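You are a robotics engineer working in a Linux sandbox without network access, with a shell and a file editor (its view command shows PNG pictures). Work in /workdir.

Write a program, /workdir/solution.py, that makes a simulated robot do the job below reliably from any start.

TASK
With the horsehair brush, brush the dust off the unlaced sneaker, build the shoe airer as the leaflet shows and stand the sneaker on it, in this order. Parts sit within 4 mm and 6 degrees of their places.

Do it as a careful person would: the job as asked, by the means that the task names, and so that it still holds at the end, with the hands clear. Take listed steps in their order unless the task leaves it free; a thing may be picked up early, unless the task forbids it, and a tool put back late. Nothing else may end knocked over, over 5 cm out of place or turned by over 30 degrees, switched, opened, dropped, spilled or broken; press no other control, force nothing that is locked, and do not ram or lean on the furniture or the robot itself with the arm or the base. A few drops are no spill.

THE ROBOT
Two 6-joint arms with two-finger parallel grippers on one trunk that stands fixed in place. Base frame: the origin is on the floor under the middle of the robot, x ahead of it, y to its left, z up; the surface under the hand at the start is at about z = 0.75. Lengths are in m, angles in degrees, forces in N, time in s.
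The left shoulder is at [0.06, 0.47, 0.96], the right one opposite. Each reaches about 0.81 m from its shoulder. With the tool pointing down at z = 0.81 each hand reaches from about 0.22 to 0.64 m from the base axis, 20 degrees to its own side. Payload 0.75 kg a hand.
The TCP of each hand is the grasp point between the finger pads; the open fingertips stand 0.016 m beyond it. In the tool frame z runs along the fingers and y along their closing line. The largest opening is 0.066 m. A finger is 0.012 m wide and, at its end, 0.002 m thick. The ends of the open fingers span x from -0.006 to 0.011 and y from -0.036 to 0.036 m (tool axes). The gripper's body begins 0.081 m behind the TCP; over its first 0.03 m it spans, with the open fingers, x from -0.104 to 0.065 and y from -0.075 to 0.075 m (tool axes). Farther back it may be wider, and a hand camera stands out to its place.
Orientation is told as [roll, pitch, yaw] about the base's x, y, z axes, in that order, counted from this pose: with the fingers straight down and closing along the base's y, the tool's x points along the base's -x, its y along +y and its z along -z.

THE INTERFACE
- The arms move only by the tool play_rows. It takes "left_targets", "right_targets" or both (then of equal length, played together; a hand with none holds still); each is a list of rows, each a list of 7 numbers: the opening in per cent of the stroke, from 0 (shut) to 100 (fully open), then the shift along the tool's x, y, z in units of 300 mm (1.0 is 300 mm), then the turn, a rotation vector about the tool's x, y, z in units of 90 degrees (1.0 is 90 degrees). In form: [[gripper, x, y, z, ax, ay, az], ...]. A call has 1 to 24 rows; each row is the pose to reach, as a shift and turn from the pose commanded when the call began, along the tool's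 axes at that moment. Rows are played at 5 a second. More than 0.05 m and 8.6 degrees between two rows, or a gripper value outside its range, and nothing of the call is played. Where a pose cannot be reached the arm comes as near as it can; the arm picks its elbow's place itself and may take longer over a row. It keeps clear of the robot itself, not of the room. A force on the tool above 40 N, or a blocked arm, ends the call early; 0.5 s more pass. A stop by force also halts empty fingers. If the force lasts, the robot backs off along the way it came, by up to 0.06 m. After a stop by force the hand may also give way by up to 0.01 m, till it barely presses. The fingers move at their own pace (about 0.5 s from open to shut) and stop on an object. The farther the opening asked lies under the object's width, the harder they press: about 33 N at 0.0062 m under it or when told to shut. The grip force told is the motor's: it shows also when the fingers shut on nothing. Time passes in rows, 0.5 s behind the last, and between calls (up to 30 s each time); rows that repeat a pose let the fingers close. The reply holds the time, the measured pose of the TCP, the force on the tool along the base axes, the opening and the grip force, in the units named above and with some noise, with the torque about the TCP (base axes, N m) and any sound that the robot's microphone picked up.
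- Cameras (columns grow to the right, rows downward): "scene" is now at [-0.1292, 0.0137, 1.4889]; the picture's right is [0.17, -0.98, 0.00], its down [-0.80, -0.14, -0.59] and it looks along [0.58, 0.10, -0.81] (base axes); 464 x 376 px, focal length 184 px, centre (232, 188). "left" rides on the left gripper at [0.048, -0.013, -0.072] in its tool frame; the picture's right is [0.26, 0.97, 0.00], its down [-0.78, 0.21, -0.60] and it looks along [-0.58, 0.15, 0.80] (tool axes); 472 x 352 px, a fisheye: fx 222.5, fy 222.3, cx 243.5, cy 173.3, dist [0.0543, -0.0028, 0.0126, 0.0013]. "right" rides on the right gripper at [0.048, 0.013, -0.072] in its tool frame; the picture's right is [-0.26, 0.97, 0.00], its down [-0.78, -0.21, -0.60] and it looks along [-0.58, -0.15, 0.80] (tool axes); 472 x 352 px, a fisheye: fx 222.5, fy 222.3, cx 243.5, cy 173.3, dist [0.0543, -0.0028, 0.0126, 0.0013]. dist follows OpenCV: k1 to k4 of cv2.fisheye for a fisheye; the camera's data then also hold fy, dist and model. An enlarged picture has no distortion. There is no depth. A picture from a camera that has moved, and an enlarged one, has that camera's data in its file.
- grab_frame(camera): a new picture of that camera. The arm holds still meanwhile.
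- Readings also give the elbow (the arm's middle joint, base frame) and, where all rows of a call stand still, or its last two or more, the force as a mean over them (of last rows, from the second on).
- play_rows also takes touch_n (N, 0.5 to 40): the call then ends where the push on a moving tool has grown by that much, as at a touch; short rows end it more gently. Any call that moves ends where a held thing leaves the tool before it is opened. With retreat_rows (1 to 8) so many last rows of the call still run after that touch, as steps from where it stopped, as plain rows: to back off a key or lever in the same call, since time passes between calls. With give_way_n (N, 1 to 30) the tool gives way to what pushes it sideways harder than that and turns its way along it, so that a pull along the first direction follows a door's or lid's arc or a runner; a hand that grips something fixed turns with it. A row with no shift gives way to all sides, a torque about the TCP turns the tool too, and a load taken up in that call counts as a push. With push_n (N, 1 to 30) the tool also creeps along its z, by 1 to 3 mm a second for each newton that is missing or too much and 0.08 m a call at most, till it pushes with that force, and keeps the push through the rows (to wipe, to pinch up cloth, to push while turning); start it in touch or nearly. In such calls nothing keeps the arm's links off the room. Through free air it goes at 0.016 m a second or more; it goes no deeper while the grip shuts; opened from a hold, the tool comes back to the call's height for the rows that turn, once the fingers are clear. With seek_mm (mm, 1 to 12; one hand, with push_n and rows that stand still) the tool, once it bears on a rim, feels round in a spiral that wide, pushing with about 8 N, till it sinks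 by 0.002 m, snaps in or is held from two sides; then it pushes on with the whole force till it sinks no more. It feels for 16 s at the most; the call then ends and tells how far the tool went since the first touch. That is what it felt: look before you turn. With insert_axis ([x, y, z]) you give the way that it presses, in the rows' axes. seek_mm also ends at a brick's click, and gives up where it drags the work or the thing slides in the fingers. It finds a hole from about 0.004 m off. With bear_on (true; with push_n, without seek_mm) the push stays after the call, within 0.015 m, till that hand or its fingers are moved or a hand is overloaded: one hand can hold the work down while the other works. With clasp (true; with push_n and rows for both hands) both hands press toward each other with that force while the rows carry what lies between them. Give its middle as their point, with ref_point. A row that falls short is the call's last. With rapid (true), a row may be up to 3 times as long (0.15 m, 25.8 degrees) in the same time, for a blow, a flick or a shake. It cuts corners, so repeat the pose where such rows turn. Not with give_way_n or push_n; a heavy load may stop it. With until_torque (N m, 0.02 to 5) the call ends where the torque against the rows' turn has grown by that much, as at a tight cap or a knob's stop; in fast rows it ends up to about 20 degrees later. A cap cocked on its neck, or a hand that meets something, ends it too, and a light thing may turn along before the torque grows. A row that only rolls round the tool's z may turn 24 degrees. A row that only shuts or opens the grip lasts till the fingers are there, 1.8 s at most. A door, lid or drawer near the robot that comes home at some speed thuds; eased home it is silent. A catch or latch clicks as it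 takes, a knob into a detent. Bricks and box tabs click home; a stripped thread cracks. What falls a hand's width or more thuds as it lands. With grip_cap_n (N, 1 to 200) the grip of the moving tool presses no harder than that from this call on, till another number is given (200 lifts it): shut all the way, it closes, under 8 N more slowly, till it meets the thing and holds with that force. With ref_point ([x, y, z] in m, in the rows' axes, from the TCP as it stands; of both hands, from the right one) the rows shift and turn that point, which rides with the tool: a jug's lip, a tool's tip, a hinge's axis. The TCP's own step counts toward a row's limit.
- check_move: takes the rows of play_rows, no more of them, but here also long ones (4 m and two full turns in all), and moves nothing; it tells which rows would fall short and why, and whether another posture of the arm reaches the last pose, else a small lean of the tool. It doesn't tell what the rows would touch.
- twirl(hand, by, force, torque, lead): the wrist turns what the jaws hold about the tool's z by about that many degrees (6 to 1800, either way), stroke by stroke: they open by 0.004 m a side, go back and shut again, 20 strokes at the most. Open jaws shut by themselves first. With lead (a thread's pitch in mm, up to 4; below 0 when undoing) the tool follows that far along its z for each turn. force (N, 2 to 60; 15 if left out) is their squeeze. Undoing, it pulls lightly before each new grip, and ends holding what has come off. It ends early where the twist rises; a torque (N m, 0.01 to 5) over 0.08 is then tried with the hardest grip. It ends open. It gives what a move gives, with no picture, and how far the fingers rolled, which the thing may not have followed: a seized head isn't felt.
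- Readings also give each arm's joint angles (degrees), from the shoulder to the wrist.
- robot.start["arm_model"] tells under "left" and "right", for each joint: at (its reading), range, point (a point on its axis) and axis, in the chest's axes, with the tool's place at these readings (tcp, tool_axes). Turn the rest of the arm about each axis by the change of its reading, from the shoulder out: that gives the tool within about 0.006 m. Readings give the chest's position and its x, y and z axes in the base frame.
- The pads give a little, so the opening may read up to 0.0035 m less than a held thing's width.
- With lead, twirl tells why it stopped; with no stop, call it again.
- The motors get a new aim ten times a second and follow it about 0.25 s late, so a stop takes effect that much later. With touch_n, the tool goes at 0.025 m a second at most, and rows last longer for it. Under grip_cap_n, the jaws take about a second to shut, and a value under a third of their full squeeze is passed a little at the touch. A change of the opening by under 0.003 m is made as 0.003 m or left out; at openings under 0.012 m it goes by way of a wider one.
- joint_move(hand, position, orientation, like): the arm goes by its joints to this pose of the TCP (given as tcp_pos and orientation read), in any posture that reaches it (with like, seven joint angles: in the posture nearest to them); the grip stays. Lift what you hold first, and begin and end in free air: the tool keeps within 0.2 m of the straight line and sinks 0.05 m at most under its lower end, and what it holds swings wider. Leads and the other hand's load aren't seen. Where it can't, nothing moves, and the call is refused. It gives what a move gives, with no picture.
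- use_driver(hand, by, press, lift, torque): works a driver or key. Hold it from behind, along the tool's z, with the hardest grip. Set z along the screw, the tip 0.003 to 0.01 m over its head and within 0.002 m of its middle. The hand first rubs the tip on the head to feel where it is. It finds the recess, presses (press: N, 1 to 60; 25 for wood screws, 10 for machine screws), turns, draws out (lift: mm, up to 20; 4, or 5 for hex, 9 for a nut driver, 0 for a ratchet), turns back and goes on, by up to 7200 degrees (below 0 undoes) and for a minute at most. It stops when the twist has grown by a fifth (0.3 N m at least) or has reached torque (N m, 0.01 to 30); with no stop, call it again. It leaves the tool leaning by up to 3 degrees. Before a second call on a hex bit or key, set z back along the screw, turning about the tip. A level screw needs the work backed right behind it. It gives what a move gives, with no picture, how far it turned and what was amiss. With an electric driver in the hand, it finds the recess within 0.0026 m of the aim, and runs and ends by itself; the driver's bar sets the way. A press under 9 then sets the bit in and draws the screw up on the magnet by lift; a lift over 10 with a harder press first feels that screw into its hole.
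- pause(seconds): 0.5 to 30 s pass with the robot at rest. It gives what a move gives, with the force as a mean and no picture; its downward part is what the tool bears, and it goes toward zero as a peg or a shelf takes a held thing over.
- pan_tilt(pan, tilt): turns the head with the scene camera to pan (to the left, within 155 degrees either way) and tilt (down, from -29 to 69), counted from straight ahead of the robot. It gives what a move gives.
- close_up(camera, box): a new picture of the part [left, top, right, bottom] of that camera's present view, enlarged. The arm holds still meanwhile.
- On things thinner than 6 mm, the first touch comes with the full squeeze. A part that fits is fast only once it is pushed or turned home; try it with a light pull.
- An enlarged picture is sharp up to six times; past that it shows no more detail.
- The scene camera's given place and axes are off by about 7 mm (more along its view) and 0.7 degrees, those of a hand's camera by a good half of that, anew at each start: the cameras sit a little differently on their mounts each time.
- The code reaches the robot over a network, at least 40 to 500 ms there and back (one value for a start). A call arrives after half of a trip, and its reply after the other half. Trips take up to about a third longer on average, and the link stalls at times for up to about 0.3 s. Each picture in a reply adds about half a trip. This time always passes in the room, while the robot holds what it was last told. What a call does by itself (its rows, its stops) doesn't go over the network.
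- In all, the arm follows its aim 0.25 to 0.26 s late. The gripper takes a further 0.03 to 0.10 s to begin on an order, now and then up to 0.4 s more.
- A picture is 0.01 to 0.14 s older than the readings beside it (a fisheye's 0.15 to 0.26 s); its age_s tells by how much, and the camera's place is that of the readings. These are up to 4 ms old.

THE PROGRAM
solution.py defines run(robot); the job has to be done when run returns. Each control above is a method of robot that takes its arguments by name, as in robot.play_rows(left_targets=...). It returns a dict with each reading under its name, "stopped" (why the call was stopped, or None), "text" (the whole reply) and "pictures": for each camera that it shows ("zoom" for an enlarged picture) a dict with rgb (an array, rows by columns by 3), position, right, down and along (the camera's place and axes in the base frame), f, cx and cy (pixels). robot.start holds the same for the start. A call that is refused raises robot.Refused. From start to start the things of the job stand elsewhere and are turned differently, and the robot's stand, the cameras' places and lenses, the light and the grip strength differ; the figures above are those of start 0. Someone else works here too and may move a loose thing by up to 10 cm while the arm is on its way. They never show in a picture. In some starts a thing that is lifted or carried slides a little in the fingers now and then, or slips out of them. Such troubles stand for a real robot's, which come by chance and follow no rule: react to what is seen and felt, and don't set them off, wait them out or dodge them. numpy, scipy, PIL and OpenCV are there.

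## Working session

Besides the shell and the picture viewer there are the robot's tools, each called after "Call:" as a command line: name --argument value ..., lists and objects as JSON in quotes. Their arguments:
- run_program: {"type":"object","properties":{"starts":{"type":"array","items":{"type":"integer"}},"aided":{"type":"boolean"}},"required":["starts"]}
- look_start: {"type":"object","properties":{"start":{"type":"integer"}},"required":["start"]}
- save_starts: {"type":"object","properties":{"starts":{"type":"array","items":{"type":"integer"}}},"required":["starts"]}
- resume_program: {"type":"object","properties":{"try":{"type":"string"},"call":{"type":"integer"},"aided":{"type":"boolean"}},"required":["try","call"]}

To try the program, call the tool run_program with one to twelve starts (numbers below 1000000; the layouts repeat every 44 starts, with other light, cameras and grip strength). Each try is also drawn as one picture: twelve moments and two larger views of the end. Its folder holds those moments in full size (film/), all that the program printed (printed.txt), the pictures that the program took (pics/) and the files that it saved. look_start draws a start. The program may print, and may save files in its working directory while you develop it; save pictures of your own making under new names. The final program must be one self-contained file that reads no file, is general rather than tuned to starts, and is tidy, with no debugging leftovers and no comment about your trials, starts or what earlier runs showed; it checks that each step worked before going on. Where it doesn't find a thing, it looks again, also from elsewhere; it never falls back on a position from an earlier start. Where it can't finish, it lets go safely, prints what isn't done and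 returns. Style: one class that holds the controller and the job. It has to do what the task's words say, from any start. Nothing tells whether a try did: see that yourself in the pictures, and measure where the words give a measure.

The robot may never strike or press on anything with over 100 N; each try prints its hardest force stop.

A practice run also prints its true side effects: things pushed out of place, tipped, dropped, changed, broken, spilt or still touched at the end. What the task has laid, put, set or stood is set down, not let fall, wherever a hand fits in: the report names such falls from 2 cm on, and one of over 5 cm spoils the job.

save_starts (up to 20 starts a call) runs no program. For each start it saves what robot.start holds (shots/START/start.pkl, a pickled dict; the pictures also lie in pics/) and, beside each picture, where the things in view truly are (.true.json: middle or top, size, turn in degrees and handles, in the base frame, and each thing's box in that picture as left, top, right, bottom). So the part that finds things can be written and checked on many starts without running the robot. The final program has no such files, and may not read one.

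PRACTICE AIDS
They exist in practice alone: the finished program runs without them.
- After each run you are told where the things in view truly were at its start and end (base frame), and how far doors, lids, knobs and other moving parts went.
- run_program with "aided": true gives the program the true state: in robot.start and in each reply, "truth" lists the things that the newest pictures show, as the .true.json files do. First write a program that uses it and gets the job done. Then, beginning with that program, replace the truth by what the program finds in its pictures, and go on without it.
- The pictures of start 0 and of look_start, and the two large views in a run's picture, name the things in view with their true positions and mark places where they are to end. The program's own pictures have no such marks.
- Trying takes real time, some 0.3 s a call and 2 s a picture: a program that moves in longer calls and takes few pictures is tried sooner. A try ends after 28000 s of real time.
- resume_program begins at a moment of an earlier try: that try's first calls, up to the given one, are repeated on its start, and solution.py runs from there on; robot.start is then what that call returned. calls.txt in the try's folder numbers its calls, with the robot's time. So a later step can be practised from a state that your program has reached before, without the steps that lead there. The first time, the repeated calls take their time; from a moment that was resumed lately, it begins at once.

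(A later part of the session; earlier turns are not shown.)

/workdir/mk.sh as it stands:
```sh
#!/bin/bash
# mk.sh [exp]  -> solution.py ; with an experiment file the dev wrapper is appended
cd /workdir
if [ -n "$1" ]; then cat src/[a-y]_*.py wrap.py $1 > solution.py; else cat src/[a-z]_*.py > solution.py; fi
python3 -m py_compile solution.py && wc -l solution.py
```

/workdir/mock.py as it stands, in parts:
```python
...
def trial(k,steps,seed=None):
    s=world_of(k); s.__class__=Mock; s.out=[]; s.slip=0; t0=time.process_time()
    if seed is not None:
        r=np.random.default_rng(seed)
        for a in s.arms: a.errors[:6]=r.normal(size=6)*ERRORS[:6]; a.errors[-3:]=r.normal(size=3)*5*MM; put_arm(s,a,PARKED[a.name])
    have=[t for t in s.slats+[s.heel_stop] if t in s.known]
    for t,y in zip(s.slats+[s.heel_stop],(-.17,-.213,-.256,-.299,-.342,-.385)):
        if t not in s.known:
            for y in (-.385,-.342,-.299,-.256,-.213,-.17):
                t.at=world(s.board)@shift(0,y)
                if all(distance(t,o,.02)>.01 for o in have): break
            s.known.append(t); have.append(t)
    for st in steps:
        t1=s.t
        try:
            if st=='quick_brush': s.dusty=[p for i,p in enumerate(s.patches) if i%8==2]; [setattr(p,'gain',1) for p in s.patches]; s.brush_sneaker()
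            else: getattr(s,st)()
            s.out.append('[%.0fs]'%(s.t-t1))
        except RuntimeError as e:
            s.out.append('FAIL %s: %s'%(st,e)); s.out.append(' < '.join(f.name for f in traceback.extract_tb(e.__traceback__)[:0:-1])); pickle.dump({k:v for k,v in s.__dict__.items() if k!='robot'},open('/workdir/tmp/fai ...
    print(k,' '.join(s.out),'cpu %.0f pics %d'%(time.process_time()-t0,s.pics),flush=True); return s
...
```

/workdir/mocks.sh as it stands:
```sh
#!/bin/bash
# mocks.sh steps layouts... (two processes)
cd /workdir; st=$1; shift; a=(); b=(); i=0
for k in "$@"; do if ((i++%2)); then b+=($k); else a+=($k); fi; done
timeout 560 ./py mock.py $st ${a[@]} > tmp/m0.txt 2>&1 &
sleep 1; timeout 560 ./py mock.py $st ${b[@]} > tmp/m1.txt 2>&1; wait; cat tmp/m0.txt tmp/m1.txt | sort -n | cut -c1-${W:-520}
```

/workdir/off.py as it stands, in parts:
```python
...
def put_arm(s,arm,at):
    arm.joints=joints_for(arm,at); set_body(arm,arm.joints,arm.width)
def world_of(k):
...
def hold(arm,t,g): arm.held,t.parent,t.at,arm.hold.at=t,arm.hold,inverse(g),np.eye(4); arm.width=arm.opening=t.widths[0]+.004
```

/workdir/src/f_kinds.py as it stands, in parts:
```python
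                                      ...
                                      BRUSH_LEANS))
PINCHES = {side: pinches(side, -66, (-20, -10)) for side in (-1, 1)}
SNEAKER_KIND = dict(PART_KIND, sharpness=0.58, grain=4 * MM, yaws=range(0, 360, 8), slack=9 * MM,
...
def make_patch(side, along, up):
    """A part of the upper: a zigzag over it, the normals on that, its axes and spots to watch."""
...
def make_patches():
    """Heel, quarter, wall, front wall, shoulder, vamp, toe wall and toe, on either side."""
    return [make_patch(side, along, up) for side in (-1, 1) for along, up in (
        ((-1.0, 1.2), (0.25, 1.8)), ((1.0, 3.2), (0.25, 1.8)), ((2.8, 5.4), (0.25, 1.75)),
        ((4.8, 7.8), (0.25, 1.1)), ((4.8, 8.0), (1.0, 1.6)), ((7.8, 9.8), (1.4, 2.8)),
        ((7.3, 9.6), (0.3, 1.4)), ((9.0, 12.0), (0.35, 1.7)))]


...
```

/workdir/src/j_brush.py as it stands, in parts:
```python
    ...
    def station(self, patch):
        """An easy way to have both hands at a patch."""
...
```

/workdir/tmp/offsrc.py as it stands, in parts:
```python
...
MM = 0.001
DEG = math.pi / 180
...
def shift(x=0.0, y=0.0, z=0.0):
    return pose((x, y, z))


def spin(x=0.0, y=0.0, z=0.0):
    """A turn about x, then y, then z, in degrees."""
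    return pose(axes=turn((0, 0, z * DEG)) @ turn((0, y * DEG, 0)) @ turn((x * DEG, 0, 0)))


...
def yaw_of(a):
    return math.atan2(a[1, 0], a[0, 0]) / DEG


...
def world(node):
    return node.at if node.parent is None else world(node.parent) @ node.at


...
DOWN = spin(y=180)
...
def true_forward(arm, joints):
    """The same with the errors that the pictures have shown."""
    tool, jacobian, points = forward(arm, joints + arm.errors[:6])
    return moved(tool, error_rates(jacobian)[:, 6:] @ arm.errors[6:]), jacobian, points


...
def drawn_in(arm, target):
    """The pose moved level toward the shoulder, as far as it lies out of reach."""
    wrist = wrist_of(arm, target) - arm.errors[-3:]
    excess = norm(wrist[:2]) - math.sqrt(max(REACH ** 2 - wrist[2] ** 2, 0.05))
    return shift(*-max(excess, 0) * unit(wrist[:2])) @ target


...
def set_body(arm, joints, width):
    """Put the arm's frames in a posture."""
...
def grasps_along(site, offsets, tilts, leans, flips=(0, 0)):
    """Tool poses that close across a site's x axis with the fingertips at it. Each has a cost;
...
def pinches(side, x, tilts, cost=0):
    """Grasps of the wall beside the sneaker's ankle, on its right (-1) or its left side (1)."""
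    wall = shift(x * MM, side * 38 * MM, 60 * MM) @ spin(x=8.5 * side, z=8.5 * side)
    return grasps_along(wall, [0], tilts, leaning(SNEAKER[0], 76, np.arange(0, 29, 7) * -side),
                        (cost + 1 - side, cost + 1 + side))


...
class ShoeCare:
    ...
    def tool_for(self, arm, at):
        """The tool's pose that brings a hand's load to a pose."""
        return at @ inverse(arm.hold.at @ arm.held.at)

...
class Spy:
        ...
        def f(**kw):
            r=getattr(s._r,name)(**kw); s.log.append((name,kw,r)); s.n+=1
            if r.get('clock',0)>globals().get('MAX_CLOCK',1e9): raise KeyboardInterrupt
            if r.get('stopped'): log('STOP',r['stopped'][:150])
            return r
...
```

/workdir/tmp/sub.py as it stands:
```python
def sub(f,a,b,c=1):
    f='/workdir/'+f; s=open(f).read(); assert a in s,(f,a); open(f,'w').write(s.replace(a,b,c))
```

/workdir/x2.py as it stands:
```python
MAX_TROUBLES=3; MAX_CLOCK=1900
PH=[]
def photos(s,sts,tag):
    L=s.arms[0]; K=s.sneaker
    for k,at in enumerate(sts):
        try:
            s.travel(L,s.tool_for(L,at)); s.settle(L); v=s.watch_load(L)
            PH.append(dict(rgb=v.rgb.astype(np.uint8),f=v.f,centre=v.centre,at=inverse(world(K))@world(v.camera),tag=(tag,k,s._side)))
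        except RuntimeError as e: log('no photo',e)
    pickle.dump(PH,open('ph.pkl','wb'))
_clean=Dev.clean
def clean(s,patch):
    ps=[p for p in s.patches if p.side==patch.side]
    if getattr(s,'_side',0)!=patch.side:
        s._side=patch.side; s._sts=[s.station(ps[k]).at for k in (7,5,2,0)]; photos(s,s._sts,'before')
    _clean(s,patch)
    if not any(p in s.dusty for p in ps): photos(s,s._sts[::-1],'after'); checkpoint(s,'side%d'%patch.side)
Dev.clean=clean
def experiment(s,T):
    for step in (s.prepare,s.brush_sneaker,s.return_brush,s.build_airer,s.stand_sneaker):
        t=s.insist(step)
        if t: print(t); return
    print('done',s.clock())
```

View /workdir/start0/pics/000_scene.png

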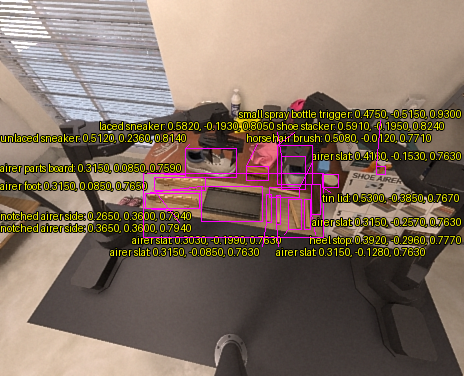

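```bash
cd /workdir; cat off.py; cat > tmp/st.py <<'E'
# feasibility of stations: layouts x sides x brush grasps
from ld import *
import itertools
k=int(sys.argv[1]); side=1
for ptilt,pflip in eval(sys.argv[2]):
    for (off,tilt,flip) in ((32,0,0),(-32,0,0),(32,0,1),(-32,0,1)):
        s=world_of(k); L,R=s.arms; K=s.sneaker; t0=time.process_time()
        g=grasps_along(shift(z=18*MM),[off],[tilt],[])[flip]; hold(R,s.brush,g.at); put_arm(s,R,drawn_in(R,world(s.board)@shift(-.02,-.31,.17)@DOWN))
        pg=pinches(-side,-66,[ptilt])[pflip]; hold(L,K,pg.at); put_arm(s,L,drawn_in(L,s.tool_for(L,world(s.board)@shift(.15,.2,.09)@spin(z=90*side))))
        out=[]
        for p in [p for p in s.patches if p.side==side][:2]:
            try:
                w=s.station(p); L.joints=w.joints; set_body(L,L.joints,L.width); z=true_forward(R,w.postures[0])[0]
                out.append('%.1f(y%.0f t%.0f e%.0f x%.0f)'%(w.cost,yaw_of(w.at),math.acos(w.at[2,2])/DEG,math.asin(-z[2,2])/DEG,z[0,3]/MM))
            except RuntimeError: out.append('FAIL')
        print(k,'pinch',ptilt,pflip,'c%.1f'%pg.cost,(off,tilt,flip),' '.join(out),'%.0fs'%(time.process_time()-t0),flush=True)
E
(timeout 500 ./py tmp/st.py 3 "[(-10,0),(-10,1)]" > tmp/m0.txt 2>&1 &  timeout 500 ./py tmp/st.py 3 "[(-20,0),(-20,1)]" > tmp/m1.txt 2>&1; wait); cat tmp/m0.txt tmp/m1.txt
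```

```text
# offline ShoeCare with things at their true places: s=world_of(layout)
import glob,json,pickle,sys,time,warnings; warnings.simplefilter("ignore")
_src=''.join(open(f).read() for f in sorted(glob.glob('/workdir/src/[a-y]_*.py')))+open('/workdir/wrap.py').read()
open('/workdir/tmp/offsrc.py','w').write(_src); exec(compile(_src,'/workdir/tmp/offsrc.py','exec'))
class R0:
    n=0
def put_arm(s,arm,at):
    arm.joints=joints_for(arm,at); set_body(arm,arm.joints,arm.width)
def world_of(k):
    r=R0(); r.start=pickle.load(open(f'/workdir/shots/{k}/start.pkl','rb')); SPY[0]=r; s=ShoeCare(r); T={}
    for f in sorted(glob.glob(f'/workdir/shots/{k}/pics/*.true.json'),key=lambda f:'scene' not in f):
        D={}
        for t in json.load(open(f))['things']: D.setdefault(t['name'],[]).append(t)
        for n,v in D.items():
            if len(v)>len(T.get(n,[])): T[n]=v
    s.board.at=shift(*T['airer foot'][0]['centre'][:2],BOARD_TOP); s.known=[s.board,s.foot]+s.sides
    for t,x,y in zip(s.known[1:],(0,-.05,.05),(0,.275,.275)): t.parent,t.at=s.board,shift(x,y)
    s.room.append(frame(None,s.board,KEEP_OUT))
    for ts,n,o in ((s.slats,'airer slat',90),([s.heel_stop],'heel stop',90),([s.brush],'horsehair brush',0),([s.sneaker],'unlaced sneaker',0)):
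        for t,x in zip(ts,T.get(n,[])): t.at=shift(*x['centre'][:2],.756 if 'a' in n[:1] or n[:4]=='heel' else .75)@spin(z=x['yaw']+o); s.known.append(t)
    for a in s.arms: put_arm(s,a,PARKED[a.name])
    return s
def hold(arm,t,g): arm.held,t.parent,t.at,arm.hold.at=t,arm.hold,inverse(g),np.eye(4); arm.width=arm.opening=t.widths[0]+.004
3 pinch -10 0 c2.2 (32, 0, 0) 4.9(y47 t0 e25 x207) 4.7(y83 t0 e27 x188) 9s
3 pinch -10 0 c2.2 (-32, 0, 0) 5.1(y32 t0 e25 x182) 5.9(y98 t0 e27 x215) 15s
3 pinch -10 0 c2.2 (32, 0, 1) 5.1(y32 t0 e25 x182) 5.9(y98 t0 e27 x215) 9s
3 pinch -10 0 c2.2 (-32, 0, 1) 4.9(y47 t0 e25 x207) 4.7(y83 t0 e27 x188) 5s
3 pinch -10 1 c0.2 (32, 0, 0) 7.0(y33 t15 e-7 x133) 4.9(y83 t0 e27 x188) 25s
3 pinch -10 1 c0.2 (-32, 0, 0) 7.1(y33 t15 e-7 x128) 6.3(y98 t0 e30 x205) 28s
3 pinch -10 1 c0.2 (32, 0, 1) 7.1(y33 t15 e-7 x128) 6.3(y98 t0 e30 x205) 27s
3 pinch -10 1 c0.2 (-32, 0, 1) 7.0(y33 t15 e-7 x133) 4.9(y83 t0 e27 x188) 13s
86 t30 e48 x218) 5.3(y146 t0 e23 x302) 6.3(y118 t30 e48 x180) 38s
3 pinch -20 0 c2.6 (32, 0, 0) 4.9(y47 t0 e25 x207) 6.3(y131 t30 e58 x289) 13s
3 pinch -20 0 c2.6 (-32, 0, 0) 5.5(y47 t0 e25 x209) 6.8(y84 t15 e44 x195) 16s
3 pinch -20 0 c2.6 (32, 0, 1) 5.5(y47 t0 e25 x209) 6.8(y84 t15 e44 x195) 13s
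3 pinch -20 0 c2.6 (-32, 0, 1) 4.9(y47 t0 e25 x207) 6.3(y131 t30 e58 x289) 11s
3 pinch -20 1 c0.6 (32, 0, 0) FAIL FAIL 38s
3 pinch -20 1 c0.6 (-32, 0, 0) FAIL FAIL 31s
3 pinch -20 1 c0.6 (32, 0, 1) FAIL FAIL 15s
3 pinch -20 1 c0.6 (-32, 0, 1) FAIL FAIL 15s
```

```bash
cd /workdir; cat > tmp/st.py <<'E'
# feasibility of stations: layouts x sides x brush grasps
from ld import *
import itertools
for k in eval(sys.argv[1]):
  for side,ptilt,pflip in eval(sys.argv[2]):
    for (off,tilt,flip) in eval(sys.argv[3]):
        s=world_of(k); L,R=s.arms; K=s.sneaker; t0=time.process_time()
        g=grasps_along(shift(z=18*MM),[off],[tilt],[])[flip]; hold(R,s.brush,g.at); put_arm(s,R,drawn_in(R,world(s.board)@shift(-.02,-.31,.17)@DOWN))
        pg=pinches(-side,-66,[ptilt])[pflip]; hold(L,K,pg.at); put_arm(s,L,drawn_in(L,s.tool_for(L,world(s.board)@shift(.15,.2,.09)@spin(z=90*side))))
        out=[]
        for p in [p for p in s.patches if p.side==side]:
            try:
                w=s.station(p); L.joints=w.joints; set_body(L,L.joints,L.width); z=true_forward(R,w.postures[0])[0]
                out.append('%.1f(y%.0f t%.0f e%.0f j%.0f)'%(w.cost,yaw_of(w.at),math.acos(w.at[2,2])/DEG,math.asin(-z[2,2])/DEG,w.joints[5]/DEG))
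            except RuntimeError: out.append('FAIL')
        print(k,'pinch',side,ptilt,pflip,(off,tilt,flip),' '.join(out),'%.0fs'%(time.process_time()-t0),flush=True)
print(L.limits/DEG)
E
rm tmp/m?.txt; (timeout 550 ./py tmp/st.py "3,11,17" "[(1,-10,0),(1,-20,0)]" "(32,0,0),(-32,0,0)" > tmp/m0.txt 2>&1 &  timeout 550 ./py tmp/st.py "3,11,17" "[(-1,-10,0),(1,-10,1)]"  "(32,0,0),(-32,0,0)" > tmp/m1.txt 2>&1; wait); cat tmp/m0.txt tmp/m1.txt
```

```text
3 pinch 1 -10 0 (32, 0, 0) 4.9(y47 t0 e25 j106) 4.7(y83 t0 e27 j144) 5.9(y116 t15 e37 j161) 6.6(y118 t15 e39 j162) 7.4(y126 t0 e46 j170) 6.3(y-146 t0 e53 j-107) 4.6(y159 t0 e47 j-155) 4.8(y-173 t0 e60 j-136) 19s
3 pinch 1 -10 0 (-32, 0, 0) 5.1(y32 t0 e25 j92) 5.9(y98 t0 e27 j155) 6.5(y101 t15 e38 j149) 6.6(y118 t15 e43 j162) 7.3(y126 t0 e46 j170) 5.9(y-146 t0 e53 j-107) 5.4(y174 t0 e47 j-142) 4.6(y-173 t0 e60 j-136) 22s
3 pinch 1 -20 0 (32, 0, 0) 4.9(y47 t0 e25 j112) 6.3(y131 t30 e58 j163) 7.1(y131 t30 e50 j166) 7.2(y133 t30 e57 j167) 6.1(y111 t0 e53 j164) 6.5(y-147 t15 e60 j-124) 4.5(y-157 t15 e65 j-131) 3.9(y-144 t15 e72 j-120) 12s
3 pinch 1 -20 0 (-32, 0, 0) 5.5(y47 t0 e25 j112) 6.8(y84 t15 e44 j135) 7.5(y131 t30 e50 j166) 7.5(y133 t30 e57 j167) 5.8(y111 t0 e53 j164) 7.0(y-147 t15 e75 j-124) 5.5(y-157 t15 e65 j-131) 4.5(y-144 t15 e61 j-120) 15s
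11 pinch 1 -10 0 (32, 0, 0) 4.5(y48 t15 e39 j90) 4.9(y84 t15 e41 j124) 5.6(y101 t30 e52 j135) 5.7(y118 t30 e57 j146) 6.9(y126 t15 e21 j159) 6.5(y-161 t0 e53 j-131) 4.3(y173 t15 e65 j-165) 4.1(y-174 t15 e72 j-151) 21s
11 pinch 1 -10 0 (-32, 0, 0) 4.8(y33 t15 e39 j75) 5.0(y84 t15 e44 j124) 5.3(y101 t30 e52 j135) 5.9(y118 t30 e57 j146) 6.6(y126 t15 e21 j159) 5.9(y-161 t0 e53 j-131) 5.0(y173 t15 e65 j-165) 4.6(y-174 t15 e72 j-151) 17s
11 pinch 1 -20 0 (32, 0, 0) 4.5(y48 t15 e39 j99) 5.2(y86 t30 e58 j124) 6.0(y146 t15 e37 j168) 5.7(y118 t30 e57 j149) 6.1(y126 t0 e53 j167) 6.5(y-161 t0 e53 j-135) 4.3(y173 t15 e65 j-165) 4.3(y-174 t15 e72 j-151) 16s
11 pinch 1 -20 0 (-32, 0, 0) 5.9(y48 t15 e39 j99) 5.2(y86 t30 e58 j124) 6.1(y116 t30 e52 j148) 5.9(y118 t30 e57 j149) 6.5(y126 t0 e53 j167) 6.0(y-161 t0 e53 j-135) 4.7(y-172 t15 e59 j-156) 4.3(y-159 t15 e72 j-143) 23s
17 pinch 1 -10 0 (32, 0, 0) 4.9(y33 t15 e39 j75) 6.2(y83 t0 e27 j130) 6.0(y146 t30 e52 j165) 5.5(y148 t30 e57 j166) 7.7(y126 t0 e7 j166) 7.0(y-176 t0 e53 j-144) 4.2(y173 t15 e65 j-163) 3.8(y-159 t15 e72 j-138) 14s
17 pinch 1 -10 0 (-32, 0, 0) 5.0(y33 t15 e39 j75) 6.6(y98 t0 e30 j142) 6.4(y146 t30 e50 j165) 5.9(y148 t30 e53 j166) 7.7(y126 t0 e7 j166) 6.7(y-176 t0 e53 j-144) 4.6(y173 t15 e59 j-163) 4.3(y-159 t15 e72 j-138) 11s
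17 pinch 1 -20 0 (32, 0, 0) 5.0(y33 t15 e39 j83) 6.5(y84 t15 e44 j121) 7.6(y131 t15 e37 j158) 7.5(y133 t15 e43 j160) 7.3(y126 t0 e7 j163) 5.7(y-146 t0 e46 j-122) 4.4(y-172 t15 e65 j-152) 3.9(y-144 t15 e72 j-131) 8s
17 pinch 1 -20 0 (-32, 0, 0) 5.2(y33 t15 e39 j76) 7.3(y99 t15 e44 j133) 7.4(y101 t15 e38 j134) 8.3(y118 t15 e43 j148) 7.1(y126 t0 e7 j163) 5.4(y-161 t0 e53 j-133) 4.9(y-172 t15 e59 j-152) 4.4(y-144 t15 e61 j-131) 17s
[[-175.  175.]
 [-104.   70.]
 [   2.  178.]
 [-175.  175.]
 [-105.  126.]
 [-175.  175.]]
3 pinch -1 -10 0 (32, 0, 0) 4.9(y-2 t15 e39 j63) 4.3(y-53 t15 e44 j11) 4.4(y-69 t15 e39 j-10) 4.8(y-62 t15 e42 j-3) 4.7(y-70 t15 e58 j-13) 3.2(y-112 t0 e87 j-51) 3.9(y-90 t15 e62 j-38) 4.4(y-98 t0 e47 j-35) 13s
3 pinch -1 -10 0 (-32, 0, 0) 5.4(y-2 t15 e39 j63) 5.2(y-53 t15 e44 j11) 5.1(y-69 t15 e39 j-10) 5.4(y-62 t15 e42 j-3) 4.5(y-100 t0 e46 j-37) 3.4(y-97 t0 e87 j-33) 4.4(y-90 t15 e62 j-38) 4.5(y-113 t15 e68 j-64) 14s
3 pinch 1 -10 1 (32, 0, 0) 7.0(y33 t15 e-7 j-91) 4.9(y83 t0 e27 j-36) 6.2(y131 t15 e37 j-7) 5.7(y133 t15 e39 j-6) 5.1(y156 t0 e46 j23) 4.6(y-161 t0 e87 j59) 4.5(y159 t0 e47 j25) 4.1(y-144 t15 e72 j63) 20s
3 pinch 1 -10 1 (-32, 0, 0) 7.1(y33 t15 e-7 j-91) 6.3(y98 t0 e30 j-24) 6.6(y176 t15 e38 j31) 6.8(y178 t30 e57 j19) 5.1(y170 t30 e67 j14) 4.7(y-146 t0 e53 j72) 5.4(y174 t0 e47 j37) 4.7(y-144 t15 e72 j63) 26s
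11 pinch -1 -10 0 (32, 0, 0) 5.8(y13 t15 e39 j69) 5.1(y-22 t0 e30 j48) 5.9(y-39 t15 e39 j4) 5.9(y-62 t15 e42 j-26) 5.0(y-70 t15 e58 j-37) 4.0(y-97 t0 e87 j-44) 4.8(y-90 t15 e62 j-59) 3.9(y-113 t0 e55 j-74) 11s
11 pinch -1 -10 0 (-32, 0, 0) 5.3(y-2 t15 e39 j54) 5.6(y-38 t15 e41 j9) 7.2(y-55 t30 e51 j-29) 6.2(y-77 t30 e52 j-49) 4.6(y-85 t0 e46 j-37) 3.8(y-97 t0 e87 j-44) 4.6(y-105 t15 e57 j-76) 4.3(y-143 t15 e59 j-111) 12s
11 pinch 1 -10 1 (32, 0, 0) 6.7(y50 t30 e7 j-100) 4.9(y84 t15 e41 j-55) 5.6(y101 t30 e52 j-44) 5.7(y118 t30 e57 j-33) 5.1(y171 t0 e46 j20) 4.9(y-161 t0 e53 j48) 4.8(y158 t15 e65 j4) 4.2(y-174 t15 e72 j29) 33s
11 pinch 1 -10 1 (-32, 0, 0) 6.8(y35 t30 e7 j-108) 5.0(y84 t15 e44 j-55) 5.3(y101 t30 e52 j-44) 5.9(y118 t30 e57 j-33) 4.5(y156 t0 e46 j14) 4.8(y154 t0 e31 j12) 5.2(y158 t15 e65 j4) 4.6(y-174 t15 e72 j29) 26s
17 pinch -1 -10 0 (32, 0, 0) 4.9(y-2 t15 e39 j59) 4.7(y-38 t15 e44 j17) 4.7(y-54 t15 e39 j-5) 4.4(y-77 t15 e42 j-32) 4.2(y-70 t15 e58 j-29) 2.8(y-127 t0 e87 j-79) 3.3(y-106 t0 e48 j-61) 3.4(y-128 t0 e55 j-81) 7s
17 pinch -1 -10 0 (-32, 0, 0) 5.3(y-2 t15 e39 j53) 5.1(y8 t0 e27 j75) 5.2(y-9 t0 e23 j57) 5.2(y-17 t0 e25 j57) 5.0(y-100 t0 e46 j-54) 3.2(y-112 t0 e87 j-67) 4.2(y-90 t15 e62 j-53) 4.1(y-128 t15 e68 j-89) 8s
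17 pinch 1 -10 1 (32, 0, 0) 7.0(y35 t30 e7 j-110) 5.1(y98 t0 e27 j-38) 5.8(y161 t15 e38 j7) 5.5(y178 t15 e43 j21) 5.0(y171 t15 e58 j15) 3.7(y-146 t0 e87 j68) 4.5(y-172 t15 e65 j28) 3.8(y-159 t15 e72 j41) 11s
17 pinch 1 -10 1 (-32, 0, 0) 7.1(y35 t30 e7 j-110) 5.7(y84 t15 e44 j-60) 6.4(y176 t0 e24 j29) 5.5(y178 t0 e29 j31) 4.8(y171 t15 e58 j15) 3.8(y-161 t0 e53 j49) 4.9(y173 t15 e59 j17) 4.3(y-159 t15 e72 j41) 14s
[[-175.  175.]
 [-104.   70.]
 [   2.  178.]
 [-175.  175.]
 [-105.  126.]
 [-175.  175.]]
```

```bash
cd /workdir; sed -e 's/for p in \[p for p in s.patches if p.side==side\]:/for p in [s.patches[8],s.patches[0],s.patches[1]]:/' tmp/st.py > tmp/st2.py; rm tmp/m?.txt; (timeout 550 ./py tmp/st2.py "3,11,17,12" "[(-1,-10,0)]" "(32,0,0),(-32,0,0),(32,20,1),(-32,-20,1)" > tmp/m0.txt 2>&1 &  timeout 550 ./py tmp/st2.py "3,11,17,12" "[(-1,-20,0)]"  "(32,0,0),(-32,0,0),(32,20,1),(-32,-20,1)" > tmp/m1.txt 2>&1; wait); cat tmp/m0.txt tmp/m1.txt | grep pinch
```

```text
3 pinch -1 -10 0 (32, 0, 0) 5.5(y32 t0 e25 j106) 4.5(y-2 t15 e39 j63) 4.3(y-53 t15 e44 j11) 6s
3 pinch -1 -10 0 (-32, 0, 0) 5.8(y32 t0 e25 j106) 4.9(y-2 t15 e39 j63) 5.2(y-53 t15 e44 j11) 7s
3 pinch -1 -10 0 (32, 20, 1) 6.7(y18 t15 e34 j80) 6.6(y-2 t15 e34 j63) 5.3(y-37 t0 e29 j39) 8s
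3 pinch -1 -10 0 (-32, -20, 1) 6.1(y33 t15 e34 j99) 4.4(y13 t15 e34 j79) 4.4(y-38 t15 e40 j28) 4s
11 pinch -1 -10 0 (32, 0, 0) 6.7(y33 t15 e39 j90) 5.0(y13 t15 e39 j69) 5.1(y-22 t0 e30 j48) 4s
11 pinch -1 -10 0 (-32, 0, 0) 5.6(y33 t15 e39 j90) 4.7(y-2 t15 e39 j54) 5.6(y-38 t15 e41 j9) 4s
11 pinch -1 -10 0 (32, 20, 1) 7.0(y33 t15 e34 j83) 6.1(y-2 t15 e34 j54) 6.2(y7 t15 e40 j59) 4s
11 pinch -1 -10 0 (-32, -20, 1) 8.2(y33 t15 e34 j90) 5.0(y28 t15 e34 j84) 5.3(y-7 t0 e29 j65) 5s
17 pinch -1 -10 0 (32, 0, 0) 5.6(y33 t15 e39 j89) 4.3(y-2 t15 e39 j59) 4.7(y-38 t15 e44 j17) 3s
17 pinch -1 -10 0 (-32, 0, 0) 5.7(y33 t15 e39 j89) 4.8(y-2 t15 e39 j53) 5.1(y8 t0 e27 j75) 4s
17 pinch -1 -10 0 (32, 20, 1) 6.6(y18 t15 e34 j69) 6.9(y-2 t15 e34 j53) 5.3(y-8 t15 e40 j41) 6s
17 pinch -1 -10 0 (-32, -20, 1) 6.8(y18 t15 e34 j75) 4.3(y13 t15 e34 j74) 4.8(y-23 t15 e40 j36) 5s
12 pinch -1 -10 0 (32, 0, 0) 6.7(y33 t15 e39 j90) 5.0(y13 t15 e39 j69) 5.1(y-22 t0 e30 j48) 3s
12 pinch -1 -10 0 (-32, 0, 0) 5.6(y33 t15 e39 j90) 4.7(y-2 t15 e39 j54) 5.6(y-38 t15 e41 j9) 3s
12 pinch -1 -10 0 (32, 20, 1) 7.0(y33 t15 e34 j83) 6.1(y-2 t15 e34 j54) 6.2(y7 t15 e40 j59) 4s
12 pinch -1 -10 0 (-32, -20, 1) 8.2(y33 t15 e34 j90) 5.0(y28 t15 e34 j85) 5.3(y-7 t0 e29 j65) 4s
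3 pinch -1 -20 0 (32, 0, 0) 5.9(y47 t0 e25 j122) 4.5(y-2 t15 e39 j69) 4.5(y-53 t15 e44 j12) 6s
3 pinch -1 -20 0 (-32, 0, 0) 6.3(y32 t0 e25 j110) 4.9(y-2 t15 e39 j69) 5.3(y-53 t15 e44 j12) 9s
3 pinch -1 -20 0 (32, 20, 1) 7.2(y33 t15 e34 j105) 6.8(y-2 t15 e34 j69) 5.4(y-37 t0 e29 j45) 9s
3 pinch -1 -20 0 (-32, -20, 1) 7.3(y18 t15 e34 j91) 4.4(y13 t15 e34 j84) 4.5(y-38 t15 e40 j33) 9s
11 pinch -1 -20 0 (32, 0, 0) 6.8(y33 t15 e39 j95) 5.0(y13 t15 e39 j78) 5.2(y-22 t0 e30 j57) 5s
11 pinch -1 -20 0 (-32, 0, 0) 5.9(y33 t15 e39 j90) 4.7(y-2 t15 e39 j61) 6.5(y-7 t0 e30 j74) 5s
11 pinch -1 -20 0 (32, 20, 1) 7.1(y33 t15 e34 j90) 5.6(y-2 t15 e34 j55) 6.2(y7 t15 e40 j75) 5s
11 pinch -1 -20 0 (-32, -20, 1) 8.3(y33 t15 e34 j95) 5.0(y28 t15 e34 j93) 5.3(y-7 t0 e29 j74) 5s
17 pinch -1 -20 0 (32, 0, 0) 5.7(y33 t15 e39 j94) 4.3(y-2 t15 e39 j64) 4.8(y-38 t15 e44 j21) 4s
17 pinch -1 -20 0 (-32, 0, 0) 6.1(y33 t15 e39 j87) 4.9(y-2 t15 e39 j53) 5.6(y-37 t0 e30 j30) 8s
17 pinch -1 -20 0 (32, 20, 1) 7.5(y35 t30 e43 j84) 4.9(y43 t0 e23 j109) 6.5(y23 t0 e29 j94) 8s
17 pinch -1 -20 0 (-32, -20, 1) 7.5(y35 t30 e43 j84) 4.4(y13 t15 e34 j73) 4.9(y-23 t15 e40 j44) 7s
12 pinch -1 -20 0 (32, 0, 0) 6.8(y33 t15 e39 j95) 5.0(y13 t15 e39 j78) 5.2(y-22 t0 e30 j57) 3s
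12 pinch -1 -20 0 (-32, 0, 0) 5.8(y33 t15 e39 j90) 4.7(y-2 t15 e39 j61) 6.5(y-7 t0 e30 j74) 4s
12 pinch -1 -20 0 (32, 20, 1) 7.1(y33 t15 e34 j90) 5.6(y-2 t15 e34 j55) 6.2(y7 t15 e40 j75) 5s
12 pinch -1 -20 0 (-32, -20, 1) 8.3(y33 t15 e34 j95) 5.0(y28 t15 e34 j93) 5.3(y-7 t0 e29 j74) 4s
```

```bash
cd /workdir; cat tmp/sub.py; cat > tmp/e.py <<'E'
from sub import sub
sub('src/f_kinds.py',"pinches(side, -66, (-20, -10)) for side in (-1, 1)}","pinches(side, -66, [-10]) for side in (-1, 1)}")
sub('src/f_kinds.py','''    """Heel, quarter, wall, front wall, shoulder, vamp, toe wall and toe, on either side."""
    return [make_patch(side, along, up) for side in (-1, 1) for along, up in (
        ((-1.0, 1.2), (0.25, 1.8)), ((1.0, 3.2), (0.25, 1.8)), ((2.8, 5.4), (0.25, 1.75)),
        ((4.8, 7.8), (0.25, 1.1)), ((4.8, 8.0), (1.0, 1.6)), ((7.8, 9.8), (1.4, 2.8)),
        ((7.3, 9.6), (0.3, 1.4)), ((9.0, 12.0), (0.35, 1.7)))]
''','''    """Quarter, wall, front wall, shoulder, vamp, toe wall and toe, on either side. Both halves of
    the heel go with the right side."""
    heel = [make_patch(-1, along, (0.25, 1.8)) for along in ((-2.2, 0.0), (-1.0, 1.2))]
    return heel + [make_patch(side, along, up) for side in (-1, 1) for along, up in (
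        ((1.0, 3.2), (0.25, 1.8)), ((2.8, 5.4), (0.25, 1.75)), ((4.8, 7.8), (0.25, 1.1)),
        ((4.8, 8.0), (1.0, 1.6)), ((7.8, 9.8), (1.4, 2.8)), ((7.3, 9.6), (0.3, 1.4)),
        ((9.0, 12.0), (0.35, 1.7)))]
''')
E
PYTHONPATH=tmp python3 tmp/e.py; sed -i 's/if i%8==2\]/if i in (3,10)]/' mock.py; ./mocks.sh qras 0 1 2 3 4 5 6 7 8 9
```

```text
def sub(f,a,b,c=1):
    f='/workdir/'+f; s=open(f).read(); assert a in s,(f,a); open(f,'w').write(s.replace(a,b,c))
0 brush:R5/lean16 sneak:L13 >220,220 sneak:L15 >190,220 [250s] >193,-97 [23s] side:L1 >58,0 side:L1 >-58,0 heel :R20/lean-30 >0,-66 heel :L1 >0,110 slat:L9/lean-10 >0,66 slat:L7/lean-20 >0,22 slat:R9/lean20 >0,-22 slat:R1 >0,-66 slat:R3/lean-10 >0,-110 [311s] sneak:L9 >0,-34 [33s] cpu 25 pics 134
1 brush:R2 sneak:L37/lean-28 >220,220 sneak:L13 >220,220 sneak:L15 >190,220 [307s] >164,-124 [23s] side:L1 >58,0 side:L1 >-58,0 heel :R17/lean-24 >0,-66 heel :L1 >0,110 slat:L10/lean-10 >0,66 slat:R6 >0,22 slat:R6/lean-10 >0,-22 slat:R2 >0,-66 slat:R3/lean-10 >0,-110 [305s] sneak:L9 >0,-34 [33s] cpu 26 pics 140
2 brush:R7/lean16 sneak:L13 >220,220 sneak:L15 >190,220 [256s] >166,-87 [22s] side:L1 >58,0 side:L1 >-58,0 heel :R17/lean-24 >0,-66 heel :L1 >0,110 slat:L11/lean-10 >0,66 slat:R10 >0,22 slat:R4 >0,-22 slat:R2 >0,-66 slat:R3/lean-10 >0,-110 [305s] sneak:L9 >0,-34 [33s] cpu 39 pics 134
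3 brush:R1 sneak:L13 >220,220 sneak:L15 >190,220 [266s] >175,-92 [23s] side:L1 >58,0 side:L1 >-58,0 heel :R16/lean-30 >0,110 slat:R8 >0,66 slat:R2 >0,22 slat:R2 >0,-22 slat:R2 >0,-66 slat:R3/lean-10 >0,-110 [268s] sneak:L8 >0,-34 [33s] cpu 23 pics 125
4 brush:R3/lean8 sneak:L14 >220,220 sneak:L15 >190,220 [263s] >181,-108 [23s] side:L1 >58,0 side:L1 >-58,0 heel :R17/lean-24 >0,-66 heel :L1 >0,110 slat:L11/lean-10 >0,66 slat:L7/lean-20 >0,22 slat:R4 >0,-22 slat:R2 >0,-66 slat:R3/lean-10 >0,-110 [308s] sneak:L9 >0,-34 [33s] cpu 44 pics 134
5 brush:R2 sneak:L37/lean-28 >220,220 sneak:L13 >220,220 sneak:L15 >190,220 [266s] >187,-120 [23s] side:L1 >58,0 side:L1 >-58,0 heel :R16/lean-24 >0,110 slat:R8 >0,66 slat:R2 >0,22 slat:R2 >0,-22 slat:R2 >0,-66 slat:R3/lean-10 >0,-110 [267s] sneak:L8 >0,-34 [33s] cpu 24 pics 131
6 brush:R1 sneak:L13 >220,220 sneak:L15 >190,220 [228s] >166,-129 [23s] side:L1 >58,0 side:L1 >-58,0 heel :R17/lean-24 >0,22 heel :L1 >0,110 slat:R12 >0,-22 slat:L6 >0,66 slat:R3 >0,22 slat:R2 >0,-22 slat:R2 >0,-66 slat:R3/lean-10 >0,-110 [331s] sneak:L9 >0,-34 [33s] cpu 55 pics 143
7 brush:R2/lean8 sneak:L17/lean-14 >220,220 sneak:L15 >190,220 [255s] >186,-97 [21s] side:L2 >58,0 side:L1 >-58,0 heel :R17/lean-24 >0,22 heel :L1 >0,110 slat:R11/lean10 >0,66 slat:R2 >0,22 slat:R2 >0,-22 slat:R2 >0,-66 slat:R3/lean-10 >0,-110 [301s] sneak:L9 >0,-34 [33s] cpu 46 pics 134
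8 brush:R2 sneak:L13 >220,220 sneak:L15 >190,220 [230s] >181,-104 [22s] side:L1 >58,0 side:L1 >-58,0 heel :R17/lean-24 >0,22 heel :L1 >0,110 slat:R12 >0,-22 slat:L6 >0,66 slat:R3 >0,22 slat:R2 >0,-22 slat:R2 >0,-66 slat:R3/lean-10 >0,-110 [331s] sneak:L9 >0,-34 [33s] cpu 48 pics 143
9 brush:R2/lean8 sneak:L37/lean-28 >220,220 sneak:L13 >220,220 sneak:L15 >190,220 [270s] >195,-131 [23s] side:L1 >58,0 side:L1 >-58,0 heel :R17/lean-24 >0,22 heel :L1 >0,110 slat:R12 >0,-22 slat:L6 >0,66 slat:R2 >0,22 slat:R7/lean-20 >0,-22 slat:R2 >0,-66 slat:R3/lean-10 >0,-110 [335s] sneak:L9 >0,-34 [33s] cpu 49 pics 149
```

```bash
cd /workdir; ./mocks.sh qras 10 11 12 13 14 15 16 17 18 19
```

```text
10 brush:R1 sneak:L23/lean-28 >220,220 sneak:L15 >190,220 [237s] >161,-119 [22s] side:L1 >58,0 side:L1 >-58,0 heel :R17/lean-24 >0,22 heel :L1 >0,110 slat:R12 >0,-22 slat:L6 >0,66 slat:R3 >0,22 slat:R2 >0,-22 slat:R2 >0,-66 slat:R3/lean-10 >0,-110 [331s] sneak:L9 >0,-34 [33s] cpu 54 pics 143
11 brush:L9 >0,-60 brush:R2 sneak:L13 >220,220 sneak:L15 >190,220 [325s] >0,-60 brush:L2 >170,-130 [55s] side:L1 >58,0 side:L1 >-58,0 heel :R18/lean-24 >0,-110 heel :L1 >0,110 slat:L7 >0,66 slat:L2 >0,22 slat:L2/lean-10 >0,-22 slat:L4/lean-10 >0,-66 slat:R5/lean-10 >0,-110 [307s] sneak:L9 >0,-34 [33s] cpu 59 pics 152
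12 brush:L7 >0,-60 brush:R2/lean8 sneak:L14 >220,220 sneak:L15 >190,220 [299s] >0,-60 brush:L1 >190,-65 [54s] side:L1 >58,0 side:L1 >-58,0 heel :L16/lean-30 >0,110 slat:L7 >0,66 slat:L2 >0,22 slat:L2/lean-10 >0,-22 slat:L4/lean-10 >0,-66 slat:R4/lean-10 >0,-110 [279s] sneak:L9 >0,-34 [33s] cpu 43 pics 143
13 brush:R3/lean8 sneak:L13 >220,220 sneak:L15 >190,220 [249s] >193,-114 [22s] side:L1 >58,0 side:L1 >-58,0 heel :R17/lean-24 >0,-66 heel :L1 >0,110 slat:L15/lean20 >0,66 slat:L6/lean-20 >0,22 slat:R4 >0,-22 slat:R2 >0,-66 slat:R3/lean-10 >0,-110 [307s] sneak:L9 >0,-34 [33s] cpu 48 pics 134
14 brush:R6/lean16 sneak:L16/lean7 >220,220 sneak:L13 >220,220 [245s] >167,-109 [22s] side:L1 >58,0 side:L1 >-58,0 heel :R17/lean-24 >0,-66 heel :L1 >0,110 slat:L11/lean-10 >0,66 slat:R10 >0,-66 slat:L1 >0,22 slat:R5 >0,-22 slat:R2 >0,-66 slat:R3/lean-10 >0,-110 [335s] sneak:L9 >0,-34 [32s] cpu 54 pics 143
15 brush:R3/lean8 sneak:L13 >220,220 sneak:L15 >190,220 [265s] >195,-113 [23s] side:L1 >58,0 side:L1 >-58,0 heel :R17/lean-24 >0,-22 heel :L1 >0,110 slat:L10/lean-10 >0,66 slat:R7 >0,22 slat:R3 >0,-22 slat:R2 >0,-66 slat:R3/lean-10 >0,-110 [306s] sneak:L9 >0,-34 [33s] cpu 50 pics 134
16 brush:R9/lean22 sneak:L13 >220,220 sneak:L15 >190,220 [258s] >169,-72 [23s] side:L1 >58,0 side:L1 >-58,0 heel :R17/lean-24 >0,-66 heel :L1 >0,110 slat:L11/lean-10 >0,66 slat:L9/lean-20 >0,22 slat:R4 >0,-22 slat:R3 >0,-66 slat:R2/lean-10 >0,-110 [306s] sneak:L9 >0,-34 [33s] cpu 57 pics 134
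17 brush:L14/lean16 >0,-60 brush:R1 sneak:L22/lean-28 >220,220 sneak:L15 >190,220 [291s] >0,-60 brush:L8 >157,-82 [54s] side:L1 >58,0 side:L1 >-58,0 heel :R17/lean-24 >0,-66 heel :L1 >0,110 slat:R13 >0,-66 slat:L6 >0,66 slat:R8 >0,-66 slat:L2 >0,22 slat:R6/lean-10 >0,-22 slat:R3 >0,-66 slat:R3/lean-10 >0,-110 [364s] sneak:L9 >0,-34 [33s] cpu 69 pics 170
18 brush:R3/lean-8 sneak:L13 >220,220 sneak:L15 >190,220 [254s] >180,-131 [23s] side:L1 >58,0 side:L1 >-58,0 heel :R17/lean-24 >0,-22 heel :L1 >0,110 slat:L9/lean-10 >0,66 slat:R7 >0,22 slat:R3 >0,-22 slat:R2 >0,-66 slat:R3/lean-10 >0,-110 [306s] sneak:L9 >0,-34 [33s] cpu 38 pics 134
19 brush:R8/lean-22 sneak:L15 >220,220 sneak:L15 >190,220 [229s] >162,-118 [21s] side:L1 >58,0 side:L1 >-58,0 heel :R18/lean-24 >0,-22 heel :L1 >0,110 slat:R13 >0,-22 slat:L6 >0,66 slat:R6 >0,22 slat:R3 >0,-22 slat:R2 >0,-66 slat:R3/lean-10 >0,-110 [331s] sneak:L9 >0,-34 [33s] cpu 50 pics 143
```

```bash
cd /workdir; sed -i 's/MAX_TROUBLES=3; MAX_CLOCK=1900/MAX_TROUBLES=4; MAX_CLOCK=2300/; s/for k in (7,5,2,0)\]/for k in (-1,-3,-6,0)]/' x2.py; ./mk.sh x2.py; (nice -n 19 ./py mock.py b 0 1 2 4 5 7 9 10 11 12 13 14 16 17 18 19 > tmp/mb.txt 2>&1 &)
```

```text
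1765 solution.py
```

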